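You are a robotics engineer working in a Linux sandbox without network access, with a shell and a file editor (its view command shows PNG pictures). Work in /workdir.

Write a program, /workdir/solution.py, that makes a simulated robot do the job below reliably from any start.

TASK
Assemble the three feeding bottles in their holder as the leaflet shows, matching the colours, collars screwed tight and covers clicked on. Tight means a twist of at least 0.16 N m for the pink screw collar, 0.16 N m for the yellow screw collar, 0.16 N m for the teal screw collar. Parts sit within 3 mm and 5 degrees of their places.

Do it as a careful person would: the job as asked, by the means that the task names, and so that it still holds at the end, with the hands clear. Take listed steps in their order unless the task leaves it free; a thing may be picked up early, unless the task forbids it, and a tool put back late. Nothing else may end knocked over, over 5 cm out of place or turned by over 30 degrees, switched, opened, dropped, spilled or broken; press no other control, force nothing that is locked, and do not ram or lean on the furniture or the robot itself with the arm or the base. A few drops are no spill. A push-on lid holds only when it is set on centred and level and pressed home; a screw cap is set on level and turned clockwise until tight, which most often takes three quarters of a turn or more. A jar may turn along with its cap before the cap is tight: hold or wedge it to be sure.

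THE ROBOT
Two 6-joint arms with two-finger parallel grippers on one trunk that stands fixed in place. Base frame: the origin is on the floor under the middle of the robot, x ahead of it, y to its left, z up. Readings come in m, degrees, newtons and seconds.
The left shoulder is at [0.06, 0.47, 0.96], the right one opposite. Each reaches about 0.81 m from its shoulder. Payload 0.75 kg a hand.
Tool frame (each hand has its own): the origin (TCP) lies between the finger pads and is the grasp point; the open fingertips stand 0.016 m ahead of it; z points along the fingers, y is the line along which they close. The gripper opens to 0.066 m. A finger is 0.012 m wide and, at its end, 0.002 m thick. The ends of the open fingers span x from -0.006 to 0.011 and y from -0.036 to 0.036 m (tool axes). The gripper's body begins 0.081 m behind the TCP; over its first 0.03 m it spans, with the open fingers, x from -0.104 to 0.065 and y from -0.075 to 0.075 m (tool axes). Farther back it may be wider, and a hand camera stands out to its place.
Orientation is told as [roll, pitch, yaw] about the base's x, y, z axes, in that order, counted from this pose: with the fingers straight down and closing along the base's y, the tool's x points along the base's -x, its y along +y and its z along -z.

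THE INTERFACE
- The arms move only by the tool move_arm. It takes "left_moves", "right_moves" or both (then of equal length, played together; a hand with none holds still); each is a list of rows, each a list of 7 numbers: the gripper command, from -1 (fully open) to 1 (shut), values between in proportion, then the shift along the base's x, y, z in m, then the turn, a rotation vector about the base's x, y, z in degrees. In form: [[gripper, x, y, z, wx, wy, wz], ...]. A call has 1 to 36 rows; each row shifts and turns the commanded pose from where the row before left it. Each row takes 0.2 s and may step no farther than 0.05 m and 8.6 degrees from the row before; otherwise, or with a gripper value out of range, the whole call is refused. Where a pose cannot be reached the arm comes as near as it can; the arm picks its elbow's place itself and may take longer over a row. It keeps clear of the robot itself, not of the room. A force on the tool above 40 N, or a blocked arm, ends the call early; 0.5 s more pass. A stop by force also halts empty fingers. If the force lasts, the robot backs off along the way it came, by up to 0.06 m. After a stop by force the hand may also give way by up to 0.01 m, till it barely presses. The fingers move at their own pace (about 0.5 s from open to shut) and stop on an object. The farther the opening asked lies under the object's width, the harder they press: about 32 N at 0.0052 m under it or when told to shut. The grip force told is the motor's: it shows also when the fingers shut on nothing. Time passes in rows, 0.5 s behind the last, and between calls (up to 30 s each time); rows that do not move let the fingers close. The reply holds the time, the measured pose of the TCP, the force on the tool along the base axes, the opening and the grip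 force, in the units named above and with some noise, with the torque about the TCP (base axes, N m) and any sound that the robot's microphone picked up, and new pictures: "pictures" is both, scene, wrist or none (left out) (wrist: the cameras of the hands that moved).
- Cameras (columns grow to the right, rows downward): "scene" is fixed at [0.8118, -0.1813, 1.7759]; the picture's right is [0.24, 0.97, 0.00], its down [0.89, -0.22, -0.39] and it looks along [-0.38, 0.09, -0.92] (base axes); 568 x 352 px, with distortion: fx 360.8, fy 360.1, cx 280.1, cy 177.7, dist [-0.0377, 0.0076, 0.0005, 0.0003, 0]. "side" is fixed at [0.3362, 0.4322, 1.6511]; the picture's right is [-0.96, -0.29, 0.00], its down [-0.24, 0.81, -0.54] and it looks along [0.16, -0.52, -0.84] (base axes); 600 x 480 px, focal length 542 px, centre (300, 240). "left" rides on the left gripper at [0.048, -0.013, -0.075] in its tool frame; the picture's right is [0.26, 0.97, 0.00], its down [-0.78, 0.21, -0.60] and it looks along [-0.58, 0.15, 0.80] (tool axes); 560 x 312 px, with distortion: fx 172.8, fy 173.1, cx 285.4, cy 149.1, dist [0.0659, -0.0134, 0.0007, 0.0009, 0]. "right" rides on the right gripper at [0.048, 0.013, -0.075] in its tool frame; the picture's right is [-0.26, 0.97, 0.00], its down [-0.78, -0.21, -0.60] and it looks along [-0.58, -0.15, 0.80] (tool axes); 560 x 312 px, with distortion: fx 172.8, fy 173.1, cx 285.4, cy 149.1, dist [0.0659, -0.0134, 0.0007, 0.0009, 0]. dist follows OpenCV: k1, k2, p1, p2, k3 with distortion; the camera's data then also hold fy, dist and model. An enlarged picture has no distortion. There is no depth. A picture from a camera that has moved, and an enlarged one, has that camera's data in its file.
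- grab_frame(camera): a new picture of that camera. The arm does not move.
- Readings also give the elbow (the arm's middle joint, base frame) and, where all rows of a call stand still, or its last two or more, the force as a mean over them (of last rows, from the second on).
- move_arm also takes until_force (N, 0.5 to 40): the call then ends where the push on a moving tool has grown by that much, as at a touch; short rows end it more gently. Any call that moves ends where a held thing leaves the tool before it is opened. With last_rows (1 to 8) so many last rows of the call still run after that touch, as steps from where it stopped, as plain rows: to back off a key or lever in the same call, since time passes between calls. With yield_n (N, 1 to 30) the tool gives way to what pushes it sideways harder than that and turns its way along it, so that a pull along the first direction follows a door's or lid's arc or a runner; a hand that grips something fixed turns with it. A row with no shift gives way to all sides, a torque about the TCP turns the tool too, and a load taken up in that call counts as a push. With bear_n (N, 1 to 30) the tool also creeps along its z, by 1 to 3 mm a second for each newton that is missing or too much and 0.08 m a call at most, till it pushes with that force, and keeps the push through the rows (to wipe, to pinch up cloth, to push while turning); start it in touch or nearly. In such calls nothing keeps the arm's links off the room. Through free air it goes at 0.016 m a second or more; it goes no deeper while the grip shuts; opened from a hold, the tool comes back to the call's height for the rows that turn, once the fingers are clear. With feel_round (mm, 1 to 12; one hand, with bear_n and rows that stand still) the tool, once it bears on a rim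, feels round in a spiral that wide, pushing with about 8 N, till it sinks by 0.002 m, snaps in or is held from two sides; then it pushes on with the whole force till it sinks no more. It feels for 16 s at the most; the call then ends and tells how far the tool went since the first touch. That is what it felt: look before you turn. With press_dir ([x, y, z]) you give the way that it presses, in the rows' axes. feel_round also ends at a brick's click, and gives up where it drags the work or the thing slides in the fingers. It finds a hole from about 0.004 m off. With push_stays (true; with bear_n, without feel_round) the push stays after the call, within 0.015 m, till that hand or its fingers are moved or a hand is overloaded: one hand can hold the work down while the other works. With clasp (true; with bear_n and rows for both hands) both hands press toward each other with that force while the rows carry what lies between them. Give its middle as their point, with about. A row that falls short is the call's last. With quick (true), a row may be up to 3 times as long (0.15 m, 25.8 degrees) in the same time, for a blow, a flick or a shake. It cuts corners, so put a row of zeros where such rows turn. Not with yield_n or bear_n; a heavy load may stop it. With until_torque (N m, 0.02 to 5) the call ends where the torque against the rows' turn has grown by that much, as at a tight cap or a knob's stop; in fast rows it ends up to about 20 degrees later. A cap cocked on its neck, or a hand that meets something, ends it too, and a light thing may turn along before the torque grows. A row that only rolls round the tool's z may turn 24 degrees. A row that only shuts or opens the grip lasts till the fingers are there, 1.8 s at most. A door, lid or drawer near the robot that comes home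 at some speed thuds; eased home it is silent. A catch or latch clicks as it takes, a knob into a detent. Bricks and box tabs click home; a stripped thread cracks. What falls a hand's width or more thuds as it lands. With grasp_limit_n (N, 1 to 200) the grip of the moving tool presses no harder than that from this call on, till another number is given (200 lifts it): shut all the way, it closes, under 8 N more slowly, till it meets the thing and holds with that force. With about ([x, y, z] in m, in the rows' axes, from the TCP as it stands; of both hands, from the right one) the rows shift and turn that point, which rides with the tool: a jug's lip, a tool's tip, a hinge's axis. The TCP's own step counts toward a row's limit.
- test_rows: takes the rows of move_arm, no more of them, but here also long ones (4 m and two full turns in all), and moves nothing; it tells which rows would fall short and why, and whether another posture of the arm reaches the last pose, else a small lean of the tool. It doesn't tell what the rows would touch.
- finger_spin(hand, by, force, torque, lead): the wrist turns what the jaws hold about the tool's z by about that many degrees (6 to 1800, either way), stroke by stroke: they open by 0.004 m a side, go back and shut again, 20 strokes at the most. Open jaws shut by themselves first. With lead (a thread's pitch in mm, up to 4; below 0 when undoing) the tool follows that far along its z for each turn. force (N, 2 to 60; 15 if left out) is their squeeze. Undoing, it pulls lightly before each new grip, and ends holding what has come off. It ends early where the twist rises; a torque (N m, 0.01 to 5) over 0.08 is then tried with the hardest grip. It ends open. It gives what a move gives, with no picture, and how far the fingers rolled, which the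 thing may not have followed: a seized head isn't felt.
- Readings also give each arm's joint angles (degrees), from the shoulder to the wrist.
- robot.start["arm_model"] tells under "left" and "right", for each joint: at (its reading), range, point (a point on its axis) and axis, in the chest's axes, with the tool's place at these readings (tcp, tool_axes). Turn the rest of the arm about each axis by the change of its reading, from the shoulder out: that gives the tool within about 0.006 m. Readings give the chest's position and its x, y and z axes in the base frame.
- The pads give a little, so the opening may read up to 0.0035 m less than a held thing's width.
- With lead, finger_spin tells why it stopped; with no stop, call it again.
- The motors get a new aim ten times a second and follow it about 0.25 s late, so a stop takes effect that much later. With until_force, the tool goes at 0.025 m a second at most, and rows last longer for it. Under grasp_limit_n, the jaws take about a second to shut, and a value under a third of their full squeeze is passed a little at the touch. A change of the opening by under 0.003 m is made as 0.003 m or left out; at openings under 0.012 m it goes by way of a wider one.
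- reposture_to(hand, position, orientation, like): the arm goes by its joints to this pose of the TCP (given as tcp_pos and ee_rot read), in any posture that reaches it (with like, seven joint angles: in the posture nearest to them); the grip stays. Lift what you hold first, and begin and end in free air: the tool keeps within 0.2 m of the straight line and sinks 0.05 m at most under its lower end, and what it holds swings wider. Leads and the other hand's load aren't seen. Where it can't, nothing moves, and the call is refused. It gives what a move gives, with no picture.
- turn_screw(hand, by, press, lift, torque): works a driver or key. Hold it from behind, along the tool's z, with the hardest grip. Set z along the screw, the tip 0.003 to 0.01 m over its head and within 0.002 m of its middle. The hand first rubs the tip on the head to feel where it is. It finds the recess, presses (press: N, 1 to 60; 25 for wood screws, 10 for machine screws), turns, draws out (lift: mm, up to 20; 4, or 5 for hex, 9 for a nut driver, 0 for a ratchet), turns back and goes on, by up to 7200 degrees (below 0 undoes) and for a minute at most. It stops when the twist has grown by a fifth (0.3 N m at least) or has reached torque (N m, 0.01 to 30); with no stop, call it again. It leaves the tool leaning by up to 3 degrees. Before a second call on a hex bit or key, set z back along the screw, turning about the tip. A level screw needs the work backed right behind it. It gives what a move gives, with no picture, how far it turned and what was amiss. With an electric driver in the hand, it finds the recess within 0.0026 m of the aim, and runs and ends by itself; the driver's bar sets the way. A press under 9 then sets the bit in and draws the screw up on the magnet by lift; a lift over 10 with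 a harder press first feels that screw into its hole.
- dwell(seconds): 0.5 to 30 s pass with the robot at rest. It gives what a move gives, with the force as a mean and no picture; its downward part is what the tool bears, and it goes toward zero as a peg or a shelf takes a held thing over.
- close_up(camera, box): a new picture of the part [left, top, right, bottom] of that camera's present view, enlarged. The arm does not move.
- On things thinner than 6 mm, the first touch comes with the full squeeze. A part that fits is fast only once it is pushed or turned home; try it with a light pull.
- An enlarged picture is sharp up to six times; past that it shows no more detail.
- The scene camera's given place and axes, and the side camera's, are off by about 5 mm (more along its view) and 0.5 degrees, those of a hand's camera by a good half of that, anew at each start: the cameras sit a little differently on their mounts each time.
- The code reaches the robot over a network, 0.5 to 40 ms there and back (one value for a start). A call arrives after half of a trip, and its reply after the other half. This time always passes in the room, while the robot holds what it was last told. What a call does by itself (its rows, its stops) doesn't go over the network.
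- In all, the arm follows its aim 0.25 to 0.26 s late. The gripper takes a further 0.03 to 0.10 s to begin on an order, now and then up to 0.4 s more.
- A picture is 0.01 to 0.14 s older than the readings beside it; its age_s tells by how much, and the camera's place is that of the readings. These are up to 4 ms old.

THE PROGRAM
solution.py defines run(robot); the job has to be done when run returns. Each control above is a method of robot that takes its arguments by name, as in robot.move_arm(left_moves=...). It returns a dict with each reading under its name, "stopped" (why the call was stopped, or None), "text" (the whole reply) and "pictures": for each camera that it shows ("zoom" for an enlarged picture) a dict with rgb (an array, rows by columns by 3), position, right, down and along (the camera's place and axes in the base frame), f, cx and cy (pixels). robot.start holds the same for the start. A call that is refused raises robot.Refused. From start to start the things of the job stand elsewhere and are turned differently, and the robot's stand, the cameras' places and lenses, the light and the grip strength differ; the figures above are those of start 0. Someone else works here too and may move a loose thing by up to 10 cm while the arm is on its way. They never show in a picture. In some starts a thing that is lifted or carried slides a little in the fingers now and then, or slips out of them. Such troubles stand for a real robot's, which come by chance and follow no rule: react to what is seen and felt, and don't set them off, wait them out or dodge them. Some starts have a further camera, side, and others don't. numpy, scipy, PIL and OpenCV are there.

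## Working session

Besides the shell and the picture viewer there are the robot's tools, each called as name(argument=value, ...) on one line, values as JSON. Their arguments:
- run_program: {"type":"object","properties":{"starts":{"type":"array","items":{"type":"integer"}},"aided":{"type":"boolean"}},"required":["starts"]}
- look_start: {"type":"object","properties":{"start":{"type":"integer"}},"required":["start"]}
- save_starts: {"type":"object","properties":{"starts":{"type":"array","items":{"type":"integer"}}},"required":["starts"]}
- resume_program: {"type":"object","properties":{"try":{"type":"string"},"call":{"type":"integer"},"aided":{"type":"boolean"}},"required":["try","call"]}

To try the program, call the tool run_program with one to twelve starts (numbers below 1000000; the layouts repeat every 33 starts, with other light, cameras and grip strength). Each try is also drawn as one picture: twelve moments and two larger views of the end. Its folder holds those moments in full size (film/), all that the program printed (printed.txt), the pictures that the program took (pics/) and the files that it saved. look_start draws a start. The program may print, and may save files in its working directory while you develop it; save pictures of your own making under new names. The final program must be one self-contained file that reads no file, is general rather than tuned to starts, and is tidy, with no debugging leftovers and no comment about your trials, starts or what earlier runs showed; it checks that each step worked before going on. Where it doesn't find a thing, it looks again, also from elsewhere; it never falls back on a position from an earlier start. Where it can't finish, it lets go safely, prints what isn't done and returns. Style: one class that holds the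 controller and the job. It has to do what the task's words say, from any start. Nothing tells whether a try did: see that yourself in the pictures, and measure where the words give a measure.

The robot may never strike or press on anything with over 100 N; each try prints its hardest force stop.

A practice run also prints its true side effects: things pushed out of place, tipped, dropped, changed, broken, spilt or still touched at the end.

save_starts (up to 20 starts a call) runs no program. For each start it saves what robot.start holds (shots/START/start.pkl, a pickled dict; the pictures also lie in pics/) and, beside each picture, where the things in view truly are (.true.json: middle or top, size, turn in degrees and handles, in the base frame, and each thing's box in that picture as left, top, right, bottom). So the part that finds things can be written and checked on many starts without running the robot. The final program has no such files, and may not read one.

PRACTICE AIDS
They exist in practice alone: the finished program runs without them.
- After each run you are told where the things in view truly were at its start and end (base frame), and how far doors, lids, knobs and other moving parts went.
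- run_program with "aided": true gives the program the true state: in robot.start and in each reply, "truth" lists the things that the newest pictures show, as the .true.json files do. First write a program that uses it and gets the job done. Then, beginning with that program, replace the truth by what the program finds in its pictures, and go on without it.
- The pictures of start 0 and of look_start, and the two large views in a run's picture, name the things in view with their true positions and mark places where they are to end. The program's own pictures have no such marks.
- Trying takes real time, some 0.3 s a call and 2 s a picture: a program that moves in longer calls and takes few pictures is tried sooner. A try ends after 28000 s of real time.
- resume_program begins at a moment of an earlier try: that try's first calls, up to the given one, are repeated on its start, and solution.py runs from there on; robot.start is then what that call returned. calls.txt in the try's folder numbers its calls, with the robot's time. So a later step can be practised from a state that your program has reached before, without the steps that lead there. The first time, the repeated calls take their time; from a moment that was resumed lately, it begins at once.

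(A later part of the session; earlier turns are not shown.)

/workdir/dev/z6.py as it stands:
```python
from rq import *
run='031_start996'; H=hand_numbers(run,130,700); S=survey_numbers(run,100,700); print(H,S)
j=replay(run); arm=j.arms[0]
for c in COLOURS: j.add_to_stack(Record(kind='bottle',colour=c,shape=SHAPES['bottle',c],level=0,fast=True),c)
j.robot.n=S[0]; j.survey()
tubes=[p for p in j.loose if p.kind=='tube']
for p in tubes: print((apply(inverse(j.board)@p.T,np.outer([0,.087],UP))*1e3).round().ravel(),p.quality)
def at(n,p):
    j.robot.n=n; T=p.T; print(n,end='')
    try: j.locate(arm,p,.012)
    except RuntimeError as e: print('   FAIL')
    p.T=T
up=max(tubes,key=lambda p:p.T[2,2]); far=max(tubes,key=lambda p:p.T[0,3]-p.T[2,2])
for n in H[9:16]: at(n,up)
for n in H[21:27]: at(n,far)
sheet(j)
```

```bash
cd /workdir/dev; cat src/60_job.py
```

```text
# ---------------------------------------------------------------- the controller and the job

class BottleJob:
    """Finds the parts, calibrates both arms with their cameras, and assembles the bottles step by step."""

    TABLE_HEIGHT_GUESS = 0.75
    PARKED = np.array([45, -35, 128, 0, 80, 0]) * DEG
    TURNS = turn(2, np.arange(0, 360, 7.5) * DEG)

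    def __init__(self, robot):
        self.robot, self.reading = robot, robot.start
        self.arms = [self.make_arm(hand) for hand in HANDS]
        self.fixed_cameras = [Record(name=name, lens=lens_of(picture), T=picture_pose(picture), gain=None)
                              for name, picture in robot.start["pictures"].items() if name not in HANDS]
        self.board = self.leaflet = None
        self.loose, self.failed_grasps = [], []
        self.stacks = {colour: [] for colour in COLOURS}
        self.unsure, self.clicked = set(), False
        self.MISHAPS = (RuntimeError, ValueError, IndexError, cv2.error, robot.Refused)

    def make_arm(self, hand):
        model = self.robot.start["arm_model"][hand]
        shoulder = np.add(self.robot.start["chest position"], model["point"][1])
        picture = self.robot.start["pictures"][hand]
        arm = Record(name=hand, side=np.sign(shoulder[1]), shoulder=shoulder, lens=lens_of(picture), gain=np.ones(3),
                     errors=np.zeros(15), sightings=[], lead=np.zeros(6), gap=FULL_GAP, held=None)
        arm.mount = inverse(self.read_pose(arm)) @ picture_pose(picture)
        arm.planned = arm.reached = self.joints(arm)
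        return arm

    def note(self, *words):
        pass

    # ---- where the arms are

    def read_pose(self, arm):
        turned = Rotation.from_euler("xyz", self.reading[arm.name + "_ee_rot"], degrees=True).as_matrix()
        return frame(self.reading[arm.name + "_tcp_pos"], turned @ np.diag([-1.0, 1, -1]))

    def joints(self, arm):
        return solve_joints(frame(-arm.shoulder) @ self.read_pose(arm))

    def tool(self, arm, q=None, errors=None):
        """The tool's true pose for joint readings q (default: the present ones)."""
        errors = arm.errors if errors is None else errors
        return frame(arm.shoulder + errors[6:9]) @ forward((self.joints(arm) if q is None else q) + errors[:6])

    def joints_for(self, arm, T):
        return solve_joints(frame(-arm.shoulder - arm.errors[6:9]) @ T) - arm.errors[:6]

    def camera_mount(self, arm, errors=None):
        errors = arm.errors if errors is None else errors
        return arm.mount @ frame(errors[9:12], rotation(errors[12:]))

    def finger_gap(self, arm):
        return self.reading[arm.name + "_finger_gap"]

    # ---- motion

    def command(self, arm, rows, **options):
        self.reading = self.robot.move_arm(**{arm.name + "_moves": rows}, **options)
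        self.clicked |= any(word in self.reading["text"].partition("heard:")[2] for word in ("snap", "click"))
        return self.reading["stopped"]

    def follow(self, arm, path, blind=False, lead=None):
        """Lead the joints along a path, commanding each beyond its friction, or by a fixed lead.

        The path starts where the arm is measured to be or, if blind, where the last path ended.
        """
        last, ahead = arm.planned, arm.lead
        if not blind:
            last = self.joints(arm)
            ahead = np.clip(ahead - (last - arm.reached), -dead_band(last), dead_band(last))
        aim, rows, stopped = command_for(last, ahead), [], None
        grip = float(np.clip(1 - 2 * arm.gap / FULL_GAP, -1, 1))
        for q in path:
            ahead, last = np.clip(ahead + 10 * (q - last), -dead_band(q), dead_band(q)) if lead is None else lead, q
            step = difference(command_for(q, ahead), aim)
            count = int(max(norm(step[:3]) / 0.049, norm(step[3:]) / (8.5 * DEG))) + 1
            rows += [[grip, *(step[:3] / count).tolist(), *(step[3:] / count / DEG).tolist()]] * count
            aim = command_for(q, ahead)
        while rows and not stopped:
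            stopped, rows = self.command(arm, rows[:36]), rows[36:]
        arm.reached = self.joints(arm)
        arm.planned, arm.lead = (arm.reached, np.zeros(6)) if stopped else (last, ahead)
        if stopped:
            raise RuntimeError(stopped)

    def move_joints(self, arm, corners, pace=1.0):
        """Go through joint-space corners, easing in and out."""
        corners = [self.joints(arm), *corners]
        path = np.vstack([np.linspace(a, b, 25) for a, b in zip(corners, corners[1:])])
        poses = forward(path)
        steps = np.array([difference(a, b) for a, b in zip(poses[1:], poses)])
        cost = np.max([norm(steps[:, :3]) / 0.042, norm(steps[:, 3:]) / (7.5 * DEG),
                       np.abs(np.diff(path, axis=0)).max(1) / (9 * DEG)], 0) / pace
        rows = np.r_[0, np.cumsum(cost + 1e-6)]
        speeds = np.r_[0.4, 0.75, np.ones(max(int(rows[-1] - 1.5), 0)), 0.7, 0.4, 0.15, 0]
        marks = np.cumsum(speeds) / speeds.sum() * rows[-1]
        self.follow(arm, np.array([np.interp(marks, rows, joint) for joint in path.T]).T)

    def move_line(self, arm, T, step=0.012):
        start = self.tool(arm)
        way = difference(T, start)
        count = int(max(norm(way[:3]) / step, norm(way[3:]) / (min(4, step / MM) * DEG))) + 1
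        self.move_through(arm, [displaced(start, way * k / count) for k in range(1, count + 1)])

    def move_through(self, arm, poses, forces=np.zeros(3), **options):
        """Lead the tool through poses while it exerts a force, or one for each pose."""
        path = self.joints_for(arm, np.array(poses))
        if np.isnan(path).any():
            raise RuntimeError("a pose is out of reach")
        forces = np.broadcast_to(forces, (len(path), 3))
        self.follow(arm, [q + bend(q, force) for q, force in zip(path, forces)], **options)

    def settle(self, arm, T, sideways=0.7 * MM, upright=3 * MM, tries=4):
        """Correct until the tool is within these distances of T, sparing the shoulder, which sticks the most."""
        for _ in range(tries):
            q, error = self.joints(arm), difference(T, self.tool(arm))
            if self.bears(arm):
                error[2] = max(error[2], 0)
            level = abs(error[2]) < upright
            if level and norm(error[:2]) < sideways and norm(error[3:]) < 1.5 * DEG:
                break
            scale = np.array([0.2 * MM, 0.2 * MM, 2 * MM, 0.7 * DEG, 0.7 * DEG, DEG])
            damping = np.diag(1 / np.array([5, 0.08 if level else 5, 5, 5, 5, 5]) / DEG)
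            self.follow(arm, [q + np.linalg.lstsq(np.vstack([jacobian_of(q) / scale[:, None], damping]),
                                                  np.r_[error / scale, np.zeros(6)], rcond=None)[0]])

    def bears(self, arm):
        """Whether the tool presses down on something, beyond what the joints' friction shows."""
        return self.reading[arm.name + "_ft_force"][2] > 7.5

    def relax(self, arm, lead=np.zeros(6)):
        """Stop pressing: bring the command back to where the arm is."""
        self.follow(arm, [self.joints(arm)], blind=True, lead=lead)

    def lift(self, arm, height):
        """Go straight up by a height, or as far as the arm reaches."""
        options = frame(UP * np.linspace(height, 0, 9)[:, None]) @ self.tool(arm)
        usable = self.joints_for(arm, options)[:, 2] > min(self.joints(arm)[2] - DEG, 24 * DEG)
        self.move_line(arm, options[np.argmax(usable)], 0.008)

    def set_gap(self, arm, gap, **options):
        arm.gap = gap
        if self.command(arm, [[1 - 2 * gap / FULL_GAP] + [0.0] * 6], **options):
            arm.planned, arm.reached, arm.lead = self.joints(arm), self.joints(arm), np.zeros(6)

    def travel(self, arm, goal):
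        """Go to a posture by the lowest way that keeps clear of everything."""
        for other in self.arms:
            if other is not arm:
                self.park(other)
        self.go_clear(arm, goal)

    def park(self, arm):
        goal = self.PARKED * [arm.side, 1, 1, 1, 1, 1]
        if np.abs(self.joints(arm) - goal).max() > 6 * DEG:
            self.go_clear(arm, goal)

    def go_clear(self, arm, goal):
        start = self.joints(arm)
        routes = [[goal]] if self.board is None else [
            [self.raised(arm, start, up), self.raised(arm, goal, down), goal]
            for up, down in ((0, 0), (0.04, 0.04), (0.09, 0.03), (0.03, 0.09), (0.09, 0.09), (0.15, 0.08),
                             (0.08, 0.15), (0.16, 0.16), (0.24, 0.24))]
        best = (-np.inf, routes[0])
        for route in routes if self.board is not None else ():
            corners = [start, *route]
            path = np.vstack([np.linspace(a, b, int(np.abs(b - a).max() / (1.5 * DEG)) + 2)
                              for a, b in zip(corners, corners[1:])])
            poses = self.tool(arm, path)
            room = self.clearance(poses, self.moving_points(arm), cap=0.04)
            away = [norm(poses[:, :3, 3] - poses[end, :3, 3]) for end in (0, -1)]
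            wanted = np.min([np.full(len(room), 0.03), room[0] - 2 * MM + 0.2 * away[0],
                             room[-1] - 2 * MM + 0.2 * away[1]], 0)
            best = max(best, ((room - wanted).min(), route), key=lambda option: option[0])
            if best[0] >= 0:
                break
        self.move_joints(arm, best[1], 0.8 if arm.held else 1.0)

    def raised(self, arm, q, height):
        """The posture with the tool that much higher, drawn toward the shoulder if need be."""
        T = frame(UP * height) @ self.tool(arm, q)
        inward = unit((arm.shoulder - T[:3, 3] + HAND_LENGTH * T[:3, 2]) * [1, 1, 0])
        options = self.joints_for(arm, frame(inward * np.arange(0, 0.2, 0.01)[:, None]) @ T)
        usable = np.flatnonzero(options[:, 2] >= min(q[2], 50 * DEG) - DEG)
        if height == 0 or not len(usable):
            return q
        higher = options[usable[0]]
        if higher[4] < 22 * DEG or np.abs(higher - q)[3:].max() > 45 * DEG:
            higher[3:] = q[3:]
        return higher

    # ---- keeping clear

    def ring_pose(self, colour):
        return self.board @ RING_PLACES[colour]

    def placed(self):
        return [part for stack in self.stacks.values() for part in stack]

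    def bodies(self, without=()):
        """Shape and pose of every ring and every part that no hand holds."""
        parts = self.loose + self.placed()
        return ([(SHAPES["ring", colour], self.ring_pose(colour)) for colour in COLOURS]
                + [(part.shape, part.T) for part in parts if not any(part is other for other in without)])

    def moving_points(self, arm):
        points = hand_points(self.finger_gap(arm) if arm.held else arm.gap)
        points[:, 4] = 1
        return np.vstack([points, self.load_points(arm)]) if arm.held else points

    def load_points(self, arm):
        load = apply(inverse(arm.held.grasp), arm.held.shape.skin[::2])
        return np.c_[load, np.tile([0, 1], (len(load), 1))]

    def clearance(self, poses, points, bodies=None, cap=0.02):
        """For each pose, the least room that the points (with their needs and weights) have to spare."""
        world = (points[:, :3] @ np.swapaxes(poses[:, :3, :3], 1, 2) + poses[:, None, :3, 3]).reshape(-1, 3)
        local = apply(inverse(self.board), world)
        room = local[:, 2] + BOARD_THICKNESS
        low = np.flatnonzero(local[:, 2] < 2 * RACK[1][2] + cap + 0.005)
        for box in (BOARD, JIG, RACK):
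            room[low] = np.minimum(room[low], box_distance(local[low], *box))
        if self.leaflet is not None:
            far = np.flatnonzero(local[:, 0] > 0.1)
            sheet = apply(inverse(self.leaflet @ turn(1, -LEAFLET_SLOPE)), world[far])
            half = np.array([*LEAFLET_SIZE, 0.1]) / 2
            room[far] = np.minimum(room[far], box_distance(sheet, half * [1, 0, -1], half) - 0.004)
        near = np.flatnonzero(world[:, 0] < 0.25)
        for arm in self.arms:
            for middle, half in ((arm.shoulder, (0.11, 0.11, 0.05)), (arm.shoulder * [1, 0, 0.5], (0.12, 0.62, 0.37))):
                room[near] = np.minimum(room[near], box_distance(world[near], middle, half))
        low = np.flatnonzero(local[:, 2] < 0.17 + cap)
        x, y = world[low, 0].copy(), world[low, 1].copy()
        for shape, T in self.bodies() if bodies is None else bodies:
            middle = apply(T, shape.middle)
            span = shape.radius + shape.height / 2 * np.abs(T[:2, 2]) + cap + 0.005
            near = low[(np.abs(x - middle[0]) < span[0]) & (np.abs(y - middle[1]) < span[1])]
            room[near] = np.minimum(room[near], shape_distance(shape, apply(inverse(T), world[near])))
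        return np.minimum(((room.reshape(len(poses), -1) - points[:, 3]) * points[:, 4]).min(1), cap)

    # ---- cameras

    def enlarged(self, camera, box):
        box = np.clip(box, 0, np.tile(camera.lens.size, 2))
        return self.robot.close_up(camera=camera.name, box=box.round(1).tolist())["pictures"]["zoom"]

    def whole_picture(self, camera):
        return self.robot.grab_frame(camera=camera.name)["pictures"][camera.name]

    def hand_view(self, arm, points=None, margin=0.012):
        """A view from the hand's camera, enlarged round the points if any are given. It carries the tool's pose."""
        if points is None:
            picture = self.whole_picture(arm)
        else:
            camera = Record(**vars(arm.lens), T=self.tool(arm) @ self.camera_mount(arm))
            pixels = np.clip(project(camera, points), 0, camera.size)
            border = margin * camera.f[0] / max(np.median(depth(camera, points)), 0.05) + 4
            half = camera.size / 2 * np.clip(((np.ptp(pixels, axis=0) + 2 * border) / camera.size).max(), 0.22, 1)
            middle = np.clip((pixels.min(0) + pixels.max(0)) / 2, half, camera.size - half)
            picture = self.enlarged(arm, np.r_[middle - half, middle + half])
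        q = solve_joints(frame(-arm.shoulder) @ picture_pose(picture) @ inverse(arm.mount))
        view = make_view(picture, arm.gain, self.tool(arm, q) @ self.camera_mount(arm))
        view.q, view.tool, view.picture, view.doubt = q, self.tool(arm, q), picture, 0.3
        return view

    def register(self, view, spread, reaches):
        """Correct a view's camera pose on the board's edges. Returns the fit."""
        fit = align([view], board_edges, self.board, apply(inverse(self.board), view.T[:3, 3]), spread, reaches)
        fit.camera = self.board @ inverse(fit.T) @ view.T
        return fit

    def find_board(self):
        """Take the board as the measure of all things, and place the fixed cameras by it."""
        views = []
        for camera in self.fixed_cameras:
            picture = self.whole_picture(camera)
            view = make_view(picture, 1, camera.T)
            guess = rough_board(view, self.TABLE_HEIGHT_GUESS) if self.board is None else self.board
            colour = mat_colour(view, guess)
            if colour is None:
                continue
            view = make_view(picture, MAT_RGB / colour, camera.T)
            fit = align([view], board_edges, guess, np.zeros(3), [0.02, 0.02, 0.03, 0.012, 0.012, 0.05],
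                        [10, 7, 5, 3, 2, 2])
            self.note("board", camera.name, fit.support, fit.count)
            if fit.support > 0.35:
                if self.board is None:
                    self.board = frame(fit.T[:3, 3]) @ turn(2, np.arctan2(fit.T[1, 0], fit.T[0, 0]))
                view.T = camera.T = self.board @ inverse(fit.T) @ camera.T
                camera.gain = MAT_RGB / colour
                views.append(view)
        self.fixed_cameras = [camera for camera in self.fixed_cameras if camera.gain is not None]
        if not views:
            raise RuntimeError("the work board is not to be seen")
        self.leaflet = find_leaflet(views, self.board)

    def track_board(self):
        """Follow the board, and what stands in the holder, if it has been shifted."""
        camera, corners = self.fixed_cameras[0], box_corners(*BOARD)
        fit = align([make_view(self.whole_picture(camera), camera.gain, camera.T)], board_edges, self.board,
                    np.zeros(3), [0.02, 0.02, 1e-5, 1e-5, 1e-5, 0.05], [10, 7, 5, 3, 2, 2])
        self.note("track", fit.support, difference(fit.T, self.board) / np.repeat([MM, DEG], 3))
        if fit.support > 0.35 and norm(apply(fit.T, corners) - apply(self.board, corners)).max() > 3 * MM:
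            for part in self.placed():
                part.T = fit.T @ inverse(self.board) @ part.T
            self.board = fit.T

    def overview(self, camera):
        """The table round the board in one sharp view, joined from enlarged pictures."""
        lens = Record(**vars(camera.lens), T=camera.T)
        area = apply(self.board, np.moveaxis(np.mgrid[-0.21:0.38:0.02, -0.6:0.61:0.02, -0.01:0.12:0.11], 0, -1))
        pixels = project(lens, area.reshape(-1, 3))
        pixels = pixels[in_view(lens, pixels)]
        zoom = np.clip(900 * norm(camera.T[:3, 3] - self.board[:3, 3]) / lens.f[0], 1.5, 3.5)
        tile = lens.size / zoom
        low, high = pixels.min(0), np.maximum(pixels.max(0) - tile, pixels.min(0))
        pictures = []
        for corner in np.stack(np.meshgrid(*(np.linspace(a, b, int(np.ceil((b - a) / (0.94 * size))) + 1)
                                             for a, b, size in zip(low, high, tile))), -1).reshape(-1, 2):
            if ((pixels > corner + 6) & (pixels < corner + tile - 6)).all(1).any():
                pictures.append(self.enlarged(camera, np.r_[corner, corner + tile]))
        view = make_view(stitch(pictures), camera.gain, camera.T)
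        fit = self.register(view, [0.004] * 3 + [0.004] * 3, [5, 3, 2, 2])
        if fit.support > 0.25:
            view.T = camera.T = fit.camera
        hide_surroundings(view, self.board, self.leaflet)
        for part in self.placed():
            hide(view, apply(part.T, part.shape.skin))
        return view

    def still_wanted(self):
        return [(kind, None if kind in ("tube", "teat") else colour)
                for colour in COLOURS for kind in STEPS[len(self.stacks[colour]):]]

    def survey(self, sought=None):
        """Find the loose parts with the fixed cameras, and a sought kind with the hands' cameras too."""
        for arm in self.arms:
            self.park(arm)
        self.track_board()
        views = [self.overview(camera) for camera in self.fixed_cameras]
        finds = find_parts(views, self.still_wanted(), self.board)
        for arm in self.arms if sought else ():
            for lookout in ((-0.1, 0.38, 0.3, 0, 15, 0), (-0.05, 0.12, 0.3, 0, 0, 0), (0, 0.25, 0.3, 0, 0, 150)):
                if self.look_from(arm, *lookout):
                    views.append(self.overview(Record(name=arm.name, lens=arm.lens, gain=arm.gain,
                                                      T=self.tool(arm) @ self.camera_mount(arm))))
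        if sought:
            finds += find_parts(views, [pair for pair in self.still_wanted() if pair[0] == sought], self.board)
        self.loose = choose(finds, self.still_wanted())
        self.note("survey", views)

    def look_from(self, arm, x, y, z, tilt, swing, roll):
        """Go to a place over the arm's side of the board, or as near as it reaches. Returns whether it could."""
        place = apply(self.board, np.array([x, arm.side * y, z]))
        outward = (place - arm.shoulder) * [1, 1, 0]
        T = tool_pose(place, np.arctan2(outward[1], outward[0]) + arm.side * swing * DEG, tilt * DEG,
                      arm.side * roll * DEG)
        options = self.joints_for(arm, frame(-outward * np.arange(0, 0.4, 0.02)[:, None]) @ T)
        usable = np.flatnonzero(options[:, 2] > 45 * DEG)
        if len(usable):
            self.travel(arm, options[usable[0]])
        return len(usable) > 0

    # ---- calibration

    def calibrate(self, arm):
        """Learn where the arm truly is from how its camera sees the board in several postures."""
        colours = []
        for lookout in ((-0.1, 0.2, 0.24, 0, 0, 0), (-0.12, 0.08, 0.21, 10, -30, -50), (-0.12, 0.1, 0.2, 35, -25, -130),
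                        (-0.15, 0.05, 0.2, 25, 0, 0), (-0.1, 0.1, 0.2, 35, 20, 40), (-0.1, 0.22, 0.22, 20, 35, 70),
                        (-0.05, 0.15, 0.21, 45, 15, 140)):
            if self.look_from(arm, *lookout):
                view = self.hand_view(arm)
                colour = mat_colour(make_view(view.picture, 1, view.T), self.board)
                if colour is not None:
                    colours.append(colour)
                    arm.gain = MAT_RGB / np.median(colours, 0)
                    self.add_sighting(arm, view)
        if len(arm.sightings) < 4:
            raise RuntimeError(f"the {arm.name} hand's camera does not make out the board")

    def add_sighting(self, arm, seen):
        """Add a view of the board to the arm's calibration."""
        fits = []
        for nod, pan in ((0, 0), (0.05, 0), (-0.05, 0), (0, 0.05), (0, -0.05))[:1 if len(arm.sightings) > 3 else 5]:
            view = make_view(seen.picture, arm.gain, seen.T @ turn(0, nod) @ turn(1, pan))
            fits.append(self.register(view, [0.02] * 3 + [0.06] * 3, [20, 14, 10, 6, 4, 3, 2, 2]))
        fit = max(fits, key=lambda fit: fit.count)
        self.note("sighting", arm.name, fit.count, fit.support, difference(fit.camera, seen.T) / np.repeat([MM, DEG], 3))
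        if fit.count < 100 or fit.support < 0.4:
            return
        covariance = np.linalg.inv(fit.information) + np.diag(np.repeat([0.8 * MM, 0.15 * DEG], 3) ** 2)
        arm.sightings.append((seen.q, fit.camera, np.linalg.inv(np.linalg.cholesky(covariance))))
        spread = np.r_[np.array([1.5, 1.5, 1.5, 3, 3, 3]) * DEG, [0.015] * 3, [0.003] * 3, [0.35 * DEG] * 3]

        def misfit(scaled):
            errors = scaled * spread
            mount = self.camera_mount(arm, errors)
            return np.concatenate([scaled] + [weight @ difference(self.tool(arm, q, errors) @ mount, camera)
                                              for q, camera, weight in arm.sightings])

        arm.errors = least_squares(misfit, arm.errors / spread, loss="soft_l1", f_scale=2).x * spread
```

```bash
cd /workdir/dev; sed -n 250,258p src/80_act.py; cat src/20_colours.py; cat src/30_shapes.py; time python z6.py
```

```text
            return self.held_pose(arm)[2, 3] - foot[2, 3] - height

        self.travel(arm, self.joints_for(arm, pose(0, clear - line_up)))
        foot = self.sight(arm, colour, foot, audit=part.kind in ("teat", "collar"))
        self.unsure.add(colour)
        self.clicked = False
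        for _ in range(4 if len(way) > 2 else 8):
            self.move_line(arm, pose(0), 0.006)
            foot = self.sight(arm, colour, foot)


# ---------------------------------------------------------------- colours

PAINTS = ("any", "other", "mat", "wood", "white", "dark", "glass", "cream", "blue",
          *COLOURS, *("pale " + colour for colour in COLOURS))
PAINT = {name: index for index, name in enumerate(PAINTS)}
MAT_RGB = np.array([95.0, 130.0, 160.0])
# Paint, weight, then mean, spread and correlations of its tint, in a picture balanced on the mat.
TINTS = (
    ("mat", 4, (-0.294, 0.199, -0.02), (0.023, 0.021, 0.12), (-0.19, -0.11, -0.11)),
    ("wood", 4, (0.075, -0.173, 0.07), (0.025, 0.029, 0.15), (-0.44, -0.38, 0.26)),
    ("white", 1.5, (-0.084, 0.078, 0.36), (0.022, 0.022, 0.13), (-0.23, 0.10, -0.14)),
    ("dark", 4, (-0.062, 0.063, -1.31), (0.129, 0.110, 0.28), (-0.79, -0.23, 0.19)),
    ("glass", 1.5, (-0.212, 0.168, 0.02), (0.039, 0.026, 0.13), (-0.54, 0.07, -0.08)),
    ("glass", 0.6, (-0.054, 0.031, 0.06), (0.045, 0.058, 0.13), (-0.79, -0.19, 0.09)),
    ("cream", 1, (-0.036, -0.028, 0.21), (0.035, 0.035, 0.18), (-0.66, -0.08, 0.09)),
    ("cream", 0.3, (-0.004, -0.068, -0.05), (0.032, 0.038, 0.2), (-0.8, 0, 0)),
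    ("blue", 1, (-0.383, 0.376, -0.05), (0.055, 0.048, 0.21), (-0.77, 0.21, -0.40)),
    ("pink", 1, (0.381, 0.282, -0.30), (0.096, 0.039, 0.20), (0.50, -0.33, -0.31)),
    ("pale pink", 1, (0.233, 0.214, -0.01), (0.047, 0.029, 0.24), (0.08, -0.17, -0.44)),
    ("pale pink", 0.3, (0.223, 0.223, 0.13), (0.080, 0.041, 0.12), (0.84, -0.37, -0.40)),
    ("yellow", 1, (0.059, -0.842, 0.03), (0.049, 0.330, 0.20), (-0.74, -0.09, -0.03)),
    ("pale yellow", 1, (0.020, -0.606, 0.23), (0.036, 0.094, 0.20), (-0.58, -0.18, -0.14)),
    ("pale yellow", 0.3, (-0.001, -0.411, 0.38), (0.031, 0.192, 0.10), (-0.56, 0.09, -0.12)),
    ("teal", 1, (-0.911, 0.159, -0.15), (0.277, 0.036, 0.23), (-0.44, 0.17, -0.18)),
    ("pale teal", 1, (-0.675, 0.142, 0.08), (0.057, 0.023, 0.23), (-0.04, -0.30, -0.26)),
    ("pale teal", 0.3, (-0.588, 0.139, 0.17), (0.180, 0.023, 0.11), (-0.60, 0.17, -0.20)),
)
TINT_LOW, TINT_STEP, TINT_COUNT = np.float32([-1.5, -1.5, -2.0]), np.float32([0.0125, 0.0125, 0.14]), (176, 176, 21)


def tint_code(rgb):
    """Row of PAINT_ODDS for each colour: log red/green, log blue/green and log brightness, binned."""
    red, green, blue = np.moveaxis(np.log((rgb + 8) / 138), -1, 0)
    bins = ((np.stack([red - green, blue - green, green], -1) - TINT_LOW) / TINT_STEP + 0.5).astype(np.int32)
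    return np.ravel_multi_index(tuple(np.moveaxis(bins, -1, 0)), TINT_COUNT, mode="clip").astype(np.int32)


def paint_odds():
    """For every tint, the chance that it belongs to each paint."""
    tints = np.indices(TINT_COUNT, np.float32).reshape(3, -1).T * TINT_STEP + TINT_LOW
    odds = np.zeros((len(PAINTS), len(tints)), np.float32)
    for paint, weight, mean, spread, (ab, ac, bc) in TINTS:
        lit = (weight, mean, np.outer(spread, spread) * [[1, ab, ac], [ab, 1, bc], [ac, bc, 1]])
        shaded = (weight / 4, mean - 0.6 * UP, lit[2] * [[1.5, 1.5, 0], [1.5, 1.5, 0], [0, 0, 0]] + np.diag(0.08 * UP))
        for share, middle, covariance in (lit,) if paint in ("dark", "glass", "white") else (lit, shaded):
            root = np.linalg.cholesky(covariance)
            z = (tints - np.float32(middle)) @ np.float32(np.linalg.inv(root).T)
            odds[PAINT[paint]] += share / np.prod(np.diag(root)) * (1 + (z * z).sum(1) / 6) ** -4.5
    odds /= odds.sum(0) + 0.3
    for colour in COLOURS:
        strong, pale = odds[PAINT[colour]], odds[PAINT["pale " + colour]]
        strong[:], pale[:] = strong + 0.7 * pale, pale + 0.7 * strong
    odds[PAINT["glass"]] += odds[PAINT["white"]]
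    odds[PAINT["any"]] = 1
    return odds.T.astype(np.float16)


PAINT_ODDS = paint_odds()


# ---------------------------------------------------------------- shapes

GRAIN = 0.25 * MM
GLASS_FLOOR = (24.5 * MM, 3 * MM)


def lathe(paint, profile, anchor=None):
    """A turned shape from its section: (radius, height[, paint from here on]) in mm, anticlockwise."""
    start = np.array([corner[:2] for corner in profile]) * MM
    end = np.roll(start, -1, 0)
    along = unit(end - start)
    radius, height = start.max(0)
    section = np.zeros((int(height / GRAIN) + 4, int(radius / GRAIN) + 3), np.uint8)
    cv2.fillPoly(section, [np.int32((start / GRAIN + [0, 1]) * 16)], 1, shift=4)
    section[0] = 0
    envelope = np.maximum.accumulate(section[:, ::-1], 1)[:, ::-1]
    field = cv2.distanceTransform(1 - envelope, cv2.DIST_L2, 5) - cv2.distanceTransform(envelope, cv2.DIST_L2, 5)
    opaque = section.copy()
    if paint == "glass":
        band = next(index for index, corner in enumerate(profile) if len(corner) > 2)
        opaque[:] = 0
        opaque[int(start[band, 1] / GRAIN):int(end[band, 1] / GRAIN), -9:-2] = 1
    skin = [circle(*(a + (b - a) * share), int(1000 * max(a[0], b[0])) + 4)
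            for a, b in zip(start, end) if b[1] > a[1]
            for share in np.linspace(0, 1, int(norm(b - a) / 0.008) + 2)]
    return Record(start=start, end=end, along=along, normal=np.c_[along[:, 1], -along[:, 0]],
                  paint=np.array([PAINT[corner[2] if len(corner) > 2 else paint] for corner in profile]),
                  main_paint=PAINT[paint], radius=radius, height=height, section=section, opaque=opaque,
                  field=field * GRAIN, middle=UP * height / 2, anchor=UP * (anchor * MM if anchor else height / 2),
                  skin=np.unique(np.vstack(skin).round(5), axis=0), stencils={})


def circle(radius, height, count):
    angle = np.arange(count) * 2 * np.pi / count
    return np.c_[radius * np.cos(angle), radius * np.sin(angle), np.full(count, height)]


def section_cells(shape, points):
    row = np.clip(points[..., 2] / GRAIN + 1.5, 0, shape.section.shape[0] - 1).astype(int)
    column = np.minimum(np.hypot(points[..., 0], points[..., 1]) / GRAIN + 0.5, shape.section.shape[1] - 1)
    return row, column.astype(int)


def shape_distance(shape, points):
    """Distance of points (in the shape's frame) from its outside; negative within."""
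    radial = np.maximum(np.hypot(points[..., 0], points[..., 1]) - shape.radius, 0)
    axial = np.maximum(np.abs(points[..., 2] - shape.height / 2) - shape.height / 2, 0)
    inner = shape.field[section_cells(shape, points)]
    return np.where(radial + axial > 0, np.hypot(radial + np.maximum(inner, 0), axial), inner)


def box_distance(points, middle, half):
    outside = np.abs(points - middle) - half
    return norm(np.maximum(outside, 0)) + np.minimum(outside.max(-1), 0)


def make_shape(kind, colour):
    if kind == "bottle":
        return lathe("glass", [(0, 0), (22.5, 0), (24.8, 2), (25, 70, colour), (25.1, 82), (23, 89), (18.7, 95),
                               (18.7, 106), (15.6, 106), (15.6, 96), (0, 96)])
    if kind == "tube":
        return lathe("blue", [(0, 0), (2.8, 0), (3.9, 1.2), (3.9, 61), (15.2, 71.2), (15.2, 76.2), (18.1, 76.2),
                              (18.1, 78.8), (12.8, 78.8), (12.8, 87.2), (9.8, 87.2), (9.8, 76), (0, 66)], anchor=76)
    if kind == "teat":
        return lathe("cream", [(13.5, 0), (18.3, 0), (18.3, 2.5), (15.1, 2.5), (15.1, 11), (14, 17), (10.5, 23),
                               (6.5, 27.5), (5.2, 31), (5.9, 36), (5.2, 39.7), (3, 42.3), (0, 43), (0, 28),
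                               (13.5, 14)], anchor=14)
    if kind == "collar":
        return lathe(colour, [(19.7, 0), (23.6, 0), (23.6, 17), (20, 17), (20, 23), (15.75, 23), (15.75, 16.7),
                              (19.7, 16.7)])
    if kind == "cover":
        return lathe("pale " + colour, [(20.5, 0), (23.1, 0), (22.5, 31), (20.6, 41), (15.9, 47), (0, 47), (0, 44),
                                        (20.5, 30)])
    return lathe("white", [(25.3, 0), (30.2, 0), (30.2, 14, colour), (30.7, 14, colour), (30.7, 23.3, colour),
                           (28, 23.3), (25.3, 20.5)])


SHAPES = {(kind, colour): make_shape(kind, colour) for kind in STEPS + ("ring",)
          for colour in ((None,) if kind in ("tube", "teat") else COLOURS)}
# Circles of points on a bottle's coloured band (weight 1) and on the clear wall beside it.
BAND = np.vstack([np.c_[circle(radius * MM, height * MM, 24), np.full(24, weight)] for radius, height, weight in
                  ((25, 66, -1.5), (25, 72, 1), (25, 76, 1), (25, 80, 1), (24, 86, -1.5))])
# How each kind of part can rest: its usual tilt from upright, and the range on uneven ground (degrees).
# Tilts under 60 degrees need something to lean on.
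RESTS = {"bottle": ((0, 0, 0), (90, 81, 99)),
         "tube": ((0, 0, 0), (79, 67, 91), (44, 36, 60), (180, 180, 180)),
         "teat": ((0, 0, 0), (25, 16, 31), (111, 99, 126)),
         "collar": ((0, 0, 0), (20, 14, 26), (90, 90, 90), (180, 180, 180)),
         "cover": ((0, 0, 0), (20, 14, 26), (91, 79, 103), (180, 180, 180))}

# The work board, from the middle of its mat: boxes as (middle, half size), and the holder's rings.
BOARD_THICKNESS = 0.012
TABLE = (np.array([0.14, 0, -0.012]), np.array([0.345, 0.605, 0]))
BOARD = (np.array([0, 0, -0.006]), np.array([0.16, 0.35, 0.006]))
HOLDER = (np.array([0.025, 0, 0.00375]), np.array([0.042, 0.122, 0.00375]))
JIG = (np.array([0.025, 0, 0.004]), np.array([0.054, 0.134, 0.004]))
RACK = (np.array([0.1, 0.22, 0.021]), np.array([0.016, 0.086, 0.021]))
RING_PLACES = {colour: frame([0.025, 0.08 * (1 - index), 0.009]) for index, colour in enumerate(COLOURS)}
LEAFLET_SIZE, LEAFLET_SLOPE = (0.3, 0.42), 61 * DEG


def ground_height(points, supports):
    """Height of the table, or of the supports on it, under points given in the board's frame."""
    ground = np.full(points.shape[:-1], -BOARD_THICKNESS)
    for middle, half in supports:
        ground[(np.abs(points - middle) < half - 2 * MM)[..., :2].all(-1)] = middle[2] + half[2]
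    return ground


def resting_pose(shape, anchor, heading, tilts, board, supports=None):
    """Of these tilts, the one at which the shape lies lowest over the anchor, on the supports or on level ground."""
    poses = frame(anchor) @ turn(2, heading) @ turn(1, np.asarray(tilts) * DEG) @ frame(-shape.anchor)
    local = inverse(board) @ poses
    points = shape.skin @ np.swapaxes(local[:, :3, :3], 1, 2) + local[:, None, :3, 3]
    if supports is None:
        ground = ground_height(apply(inverse(board), anchor), (BOARD, JIG))
    else:
        ground = ground_height(points, supports)
    poses[:, 2, 3] += (ground - points[..., 2]).max(1)
    return poses[np.argmin(poses[:, 2, 3] + poses[:, 2, 2] * 0.8 * shape.anchor[2])]
[130, 134, 157, 159, 164, 167, 169, 171, 174, 176, 199, 221, 243, 318, 391, 393, 399, 401, 403, 407, 410, 412, 433, 435, 456, 477, 549, 622, 624, 629, 632, 641, 643, 645, 650, 653, 655, 657, 660, 682, 684, 689, 692, 694] [141, 183, 205, 227, 250, 324, 418, 441, 462, 483, 556, 667]
[-108.  363.   -0. -136.  283.   20.] 0.7847873325829274
[101. 152.  -1. 101. 152.  86.] 0.46432713674569975
[155. 275.   5. 103. 343.  20.] 0.32615144004101504
176   locate tube [ 17.1  -3.  -20.4  13.9 -39.8   0. ] 0.55 0.48
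   FAIL
199   locate tube [  7.2 -19.3 -19.1 -43.3 -10.6  -0.3] 0.19 0.34
   FAIL
221   locate tube [-1.5 -1.1 -0.2 -0.8  0.6 -0. ] 0.12 0.45
   FAIL
243   locate tube [-0.2 -1.7  0.1 -0.5  0.7 -0. ] 0.12 0.42
   FAIL
318   locate tube [ 18.  -11.5 -19.4   3.7 -45.6  -0. ] 0.40 0.46
   FAIL
391   locate tube [-1.2 -2.6  1.4 -0.4  0.5 -0. ] 0.23 0.85
393   locate tube [-0.9 -2.5  1.  -0.4  0.5 -0. ] 0.47 0.84
412   locate tube [-0.9 -3.3 -1.  -3.  -2.6  1.5] -0.14 0.70
   FAIL
433   locate tube [-0.9 -3.8 -0.9 -2.7 -2.4  1.6] -0.07 0.68
   FAIL
435   locate tube [-1.  -3.2 -0.3 -2.6 -2.3  1.7] -0.11 0.70
   FAIL
456   locate tube [-0.9 -2.5  1.1 -3.3 -3.   2.3] -0.25 0.74
   FAIL
477   locate tube [-1.1 -3.3 -0.7 -2.9 -2.6  1.6] -0.14 0.68
   FAIL
549   locate tube [-0.8 -2.5  1.4 -3.3 -3.   2.4] -0.25 0.77
   FAIL
real	0m24.542s
user	0m23.558s
sys	0m0.344s
```

```bash
cd /workdir/dev; cat z5.py; ls ../runs | tail -60 | tr '\n' ' '; ls ../runs/031_start998; cat ../runs/031_start998/printed.txt
```

```text
import glob,re,sys,numpy as np
kind=sys.argv[1]
for f in sorted(glob.glob('../runs/02[68]_start*/log.txt')+glob.glob('../runs/030_start*/log.txt')):
    L=[l[11:].strip() for l in open(f)]; o=[]; cur=None; last=None
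    for l in L:
        if l.startswith('plan '): arm=l.split()[1][0]
        if l.startswith('inspect'): last=l.split()[1]; ins=l
        if l.startswith('seat cost') and last==kind:
            cur=[arm+' '+'>'.join('%.0f'%float(x) for x in re.findall(r'[\d.]+',l.split('[')[1])),[]]; o.append(cur)
        if cur and l.startswith('stack') and len(cur)==2: cur.append(l.split()[1][0])
        if cur and l.startswith('down'):
            v=[float(x) for x in l.split('[')[1].split(']')[0].split()]; cur[1].append('%.0f/%.0f'%(v[2],np.hypot(v[0],v[1])))
        if cur and (l.startswith('=====') or l.startswith('MISHAP')):
            if l[0]=='M': cur[1].append('X')
            cur=None
    print(f[8:20],' | '.join('%s %s: %s'%(c[0],c[2] if len(c)>2 else '',' '.join(c[1])) for c in o))
023_start119 023_start120 023_start121 023_start122 023_start123 023_start124 024_start103 024_start117 024_start136 024_start150 024_start155 025_start126 025_start127 025_start130 025_start133 025_start134 025_start135 025_start138 025_start99 026_start137 026_start139 026_start140 026_start141 026_start142 026_start143 026_start144 026_start145 026_start146 026_start147 027_start139 027_start140 027_start143 028_start148 028_start158 028_start161 028_start162 028_start163 028_start164 028_start170 028_start172 028_start183 028_start188 029_start169 029_start202 029_start235 030_start169 030_start202 030_start235 031_start1000 031_start1001 031_start1002 031_start1003 031_start990 031_start991 031_start992 031_start993 031_start994 031_start996 031_start998 031_start999 calls.txt
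film
film.png
pics
printed.txt
solution.py
Trying again: a pose is out of reach
Trying again: the teat of the yellow bottle does not sit well
Trying again: no teat is to be seen within reach
Trying again: no teat is to be seen within reach
Trying again: no teat is to be seen within reach
Trying again: no teat is to be seen within reach
Trying again: no teat is to be seen within reach
Trying again: no teat is to be seen within reach
Trying again: no teat is to be seen within reach
Trying again: no teat is to be seen within reach
Trying again: no teat is to be seen within reach
Trying again: no teat is to be seen within reach
Trying again: no teat is to be seen within reach
Trying again: no teat is to be seen within reach
Trying again: no teat is to be seen within reach
Giving up: the teats do not get into their places
Not done: the step 'teat' of the teal bottle.
Not done: the step 'collar' of the pink bottle.
Not done: the step 'collar' of the yellow bottle.
Not done: the step 'collar' of the teal bottle.
Not done: the step 'cover' of the pink bottle.
Not done: the step 'cover' of the yellow bottle.
Not done: the step 'cover' of the teal bottle.
```

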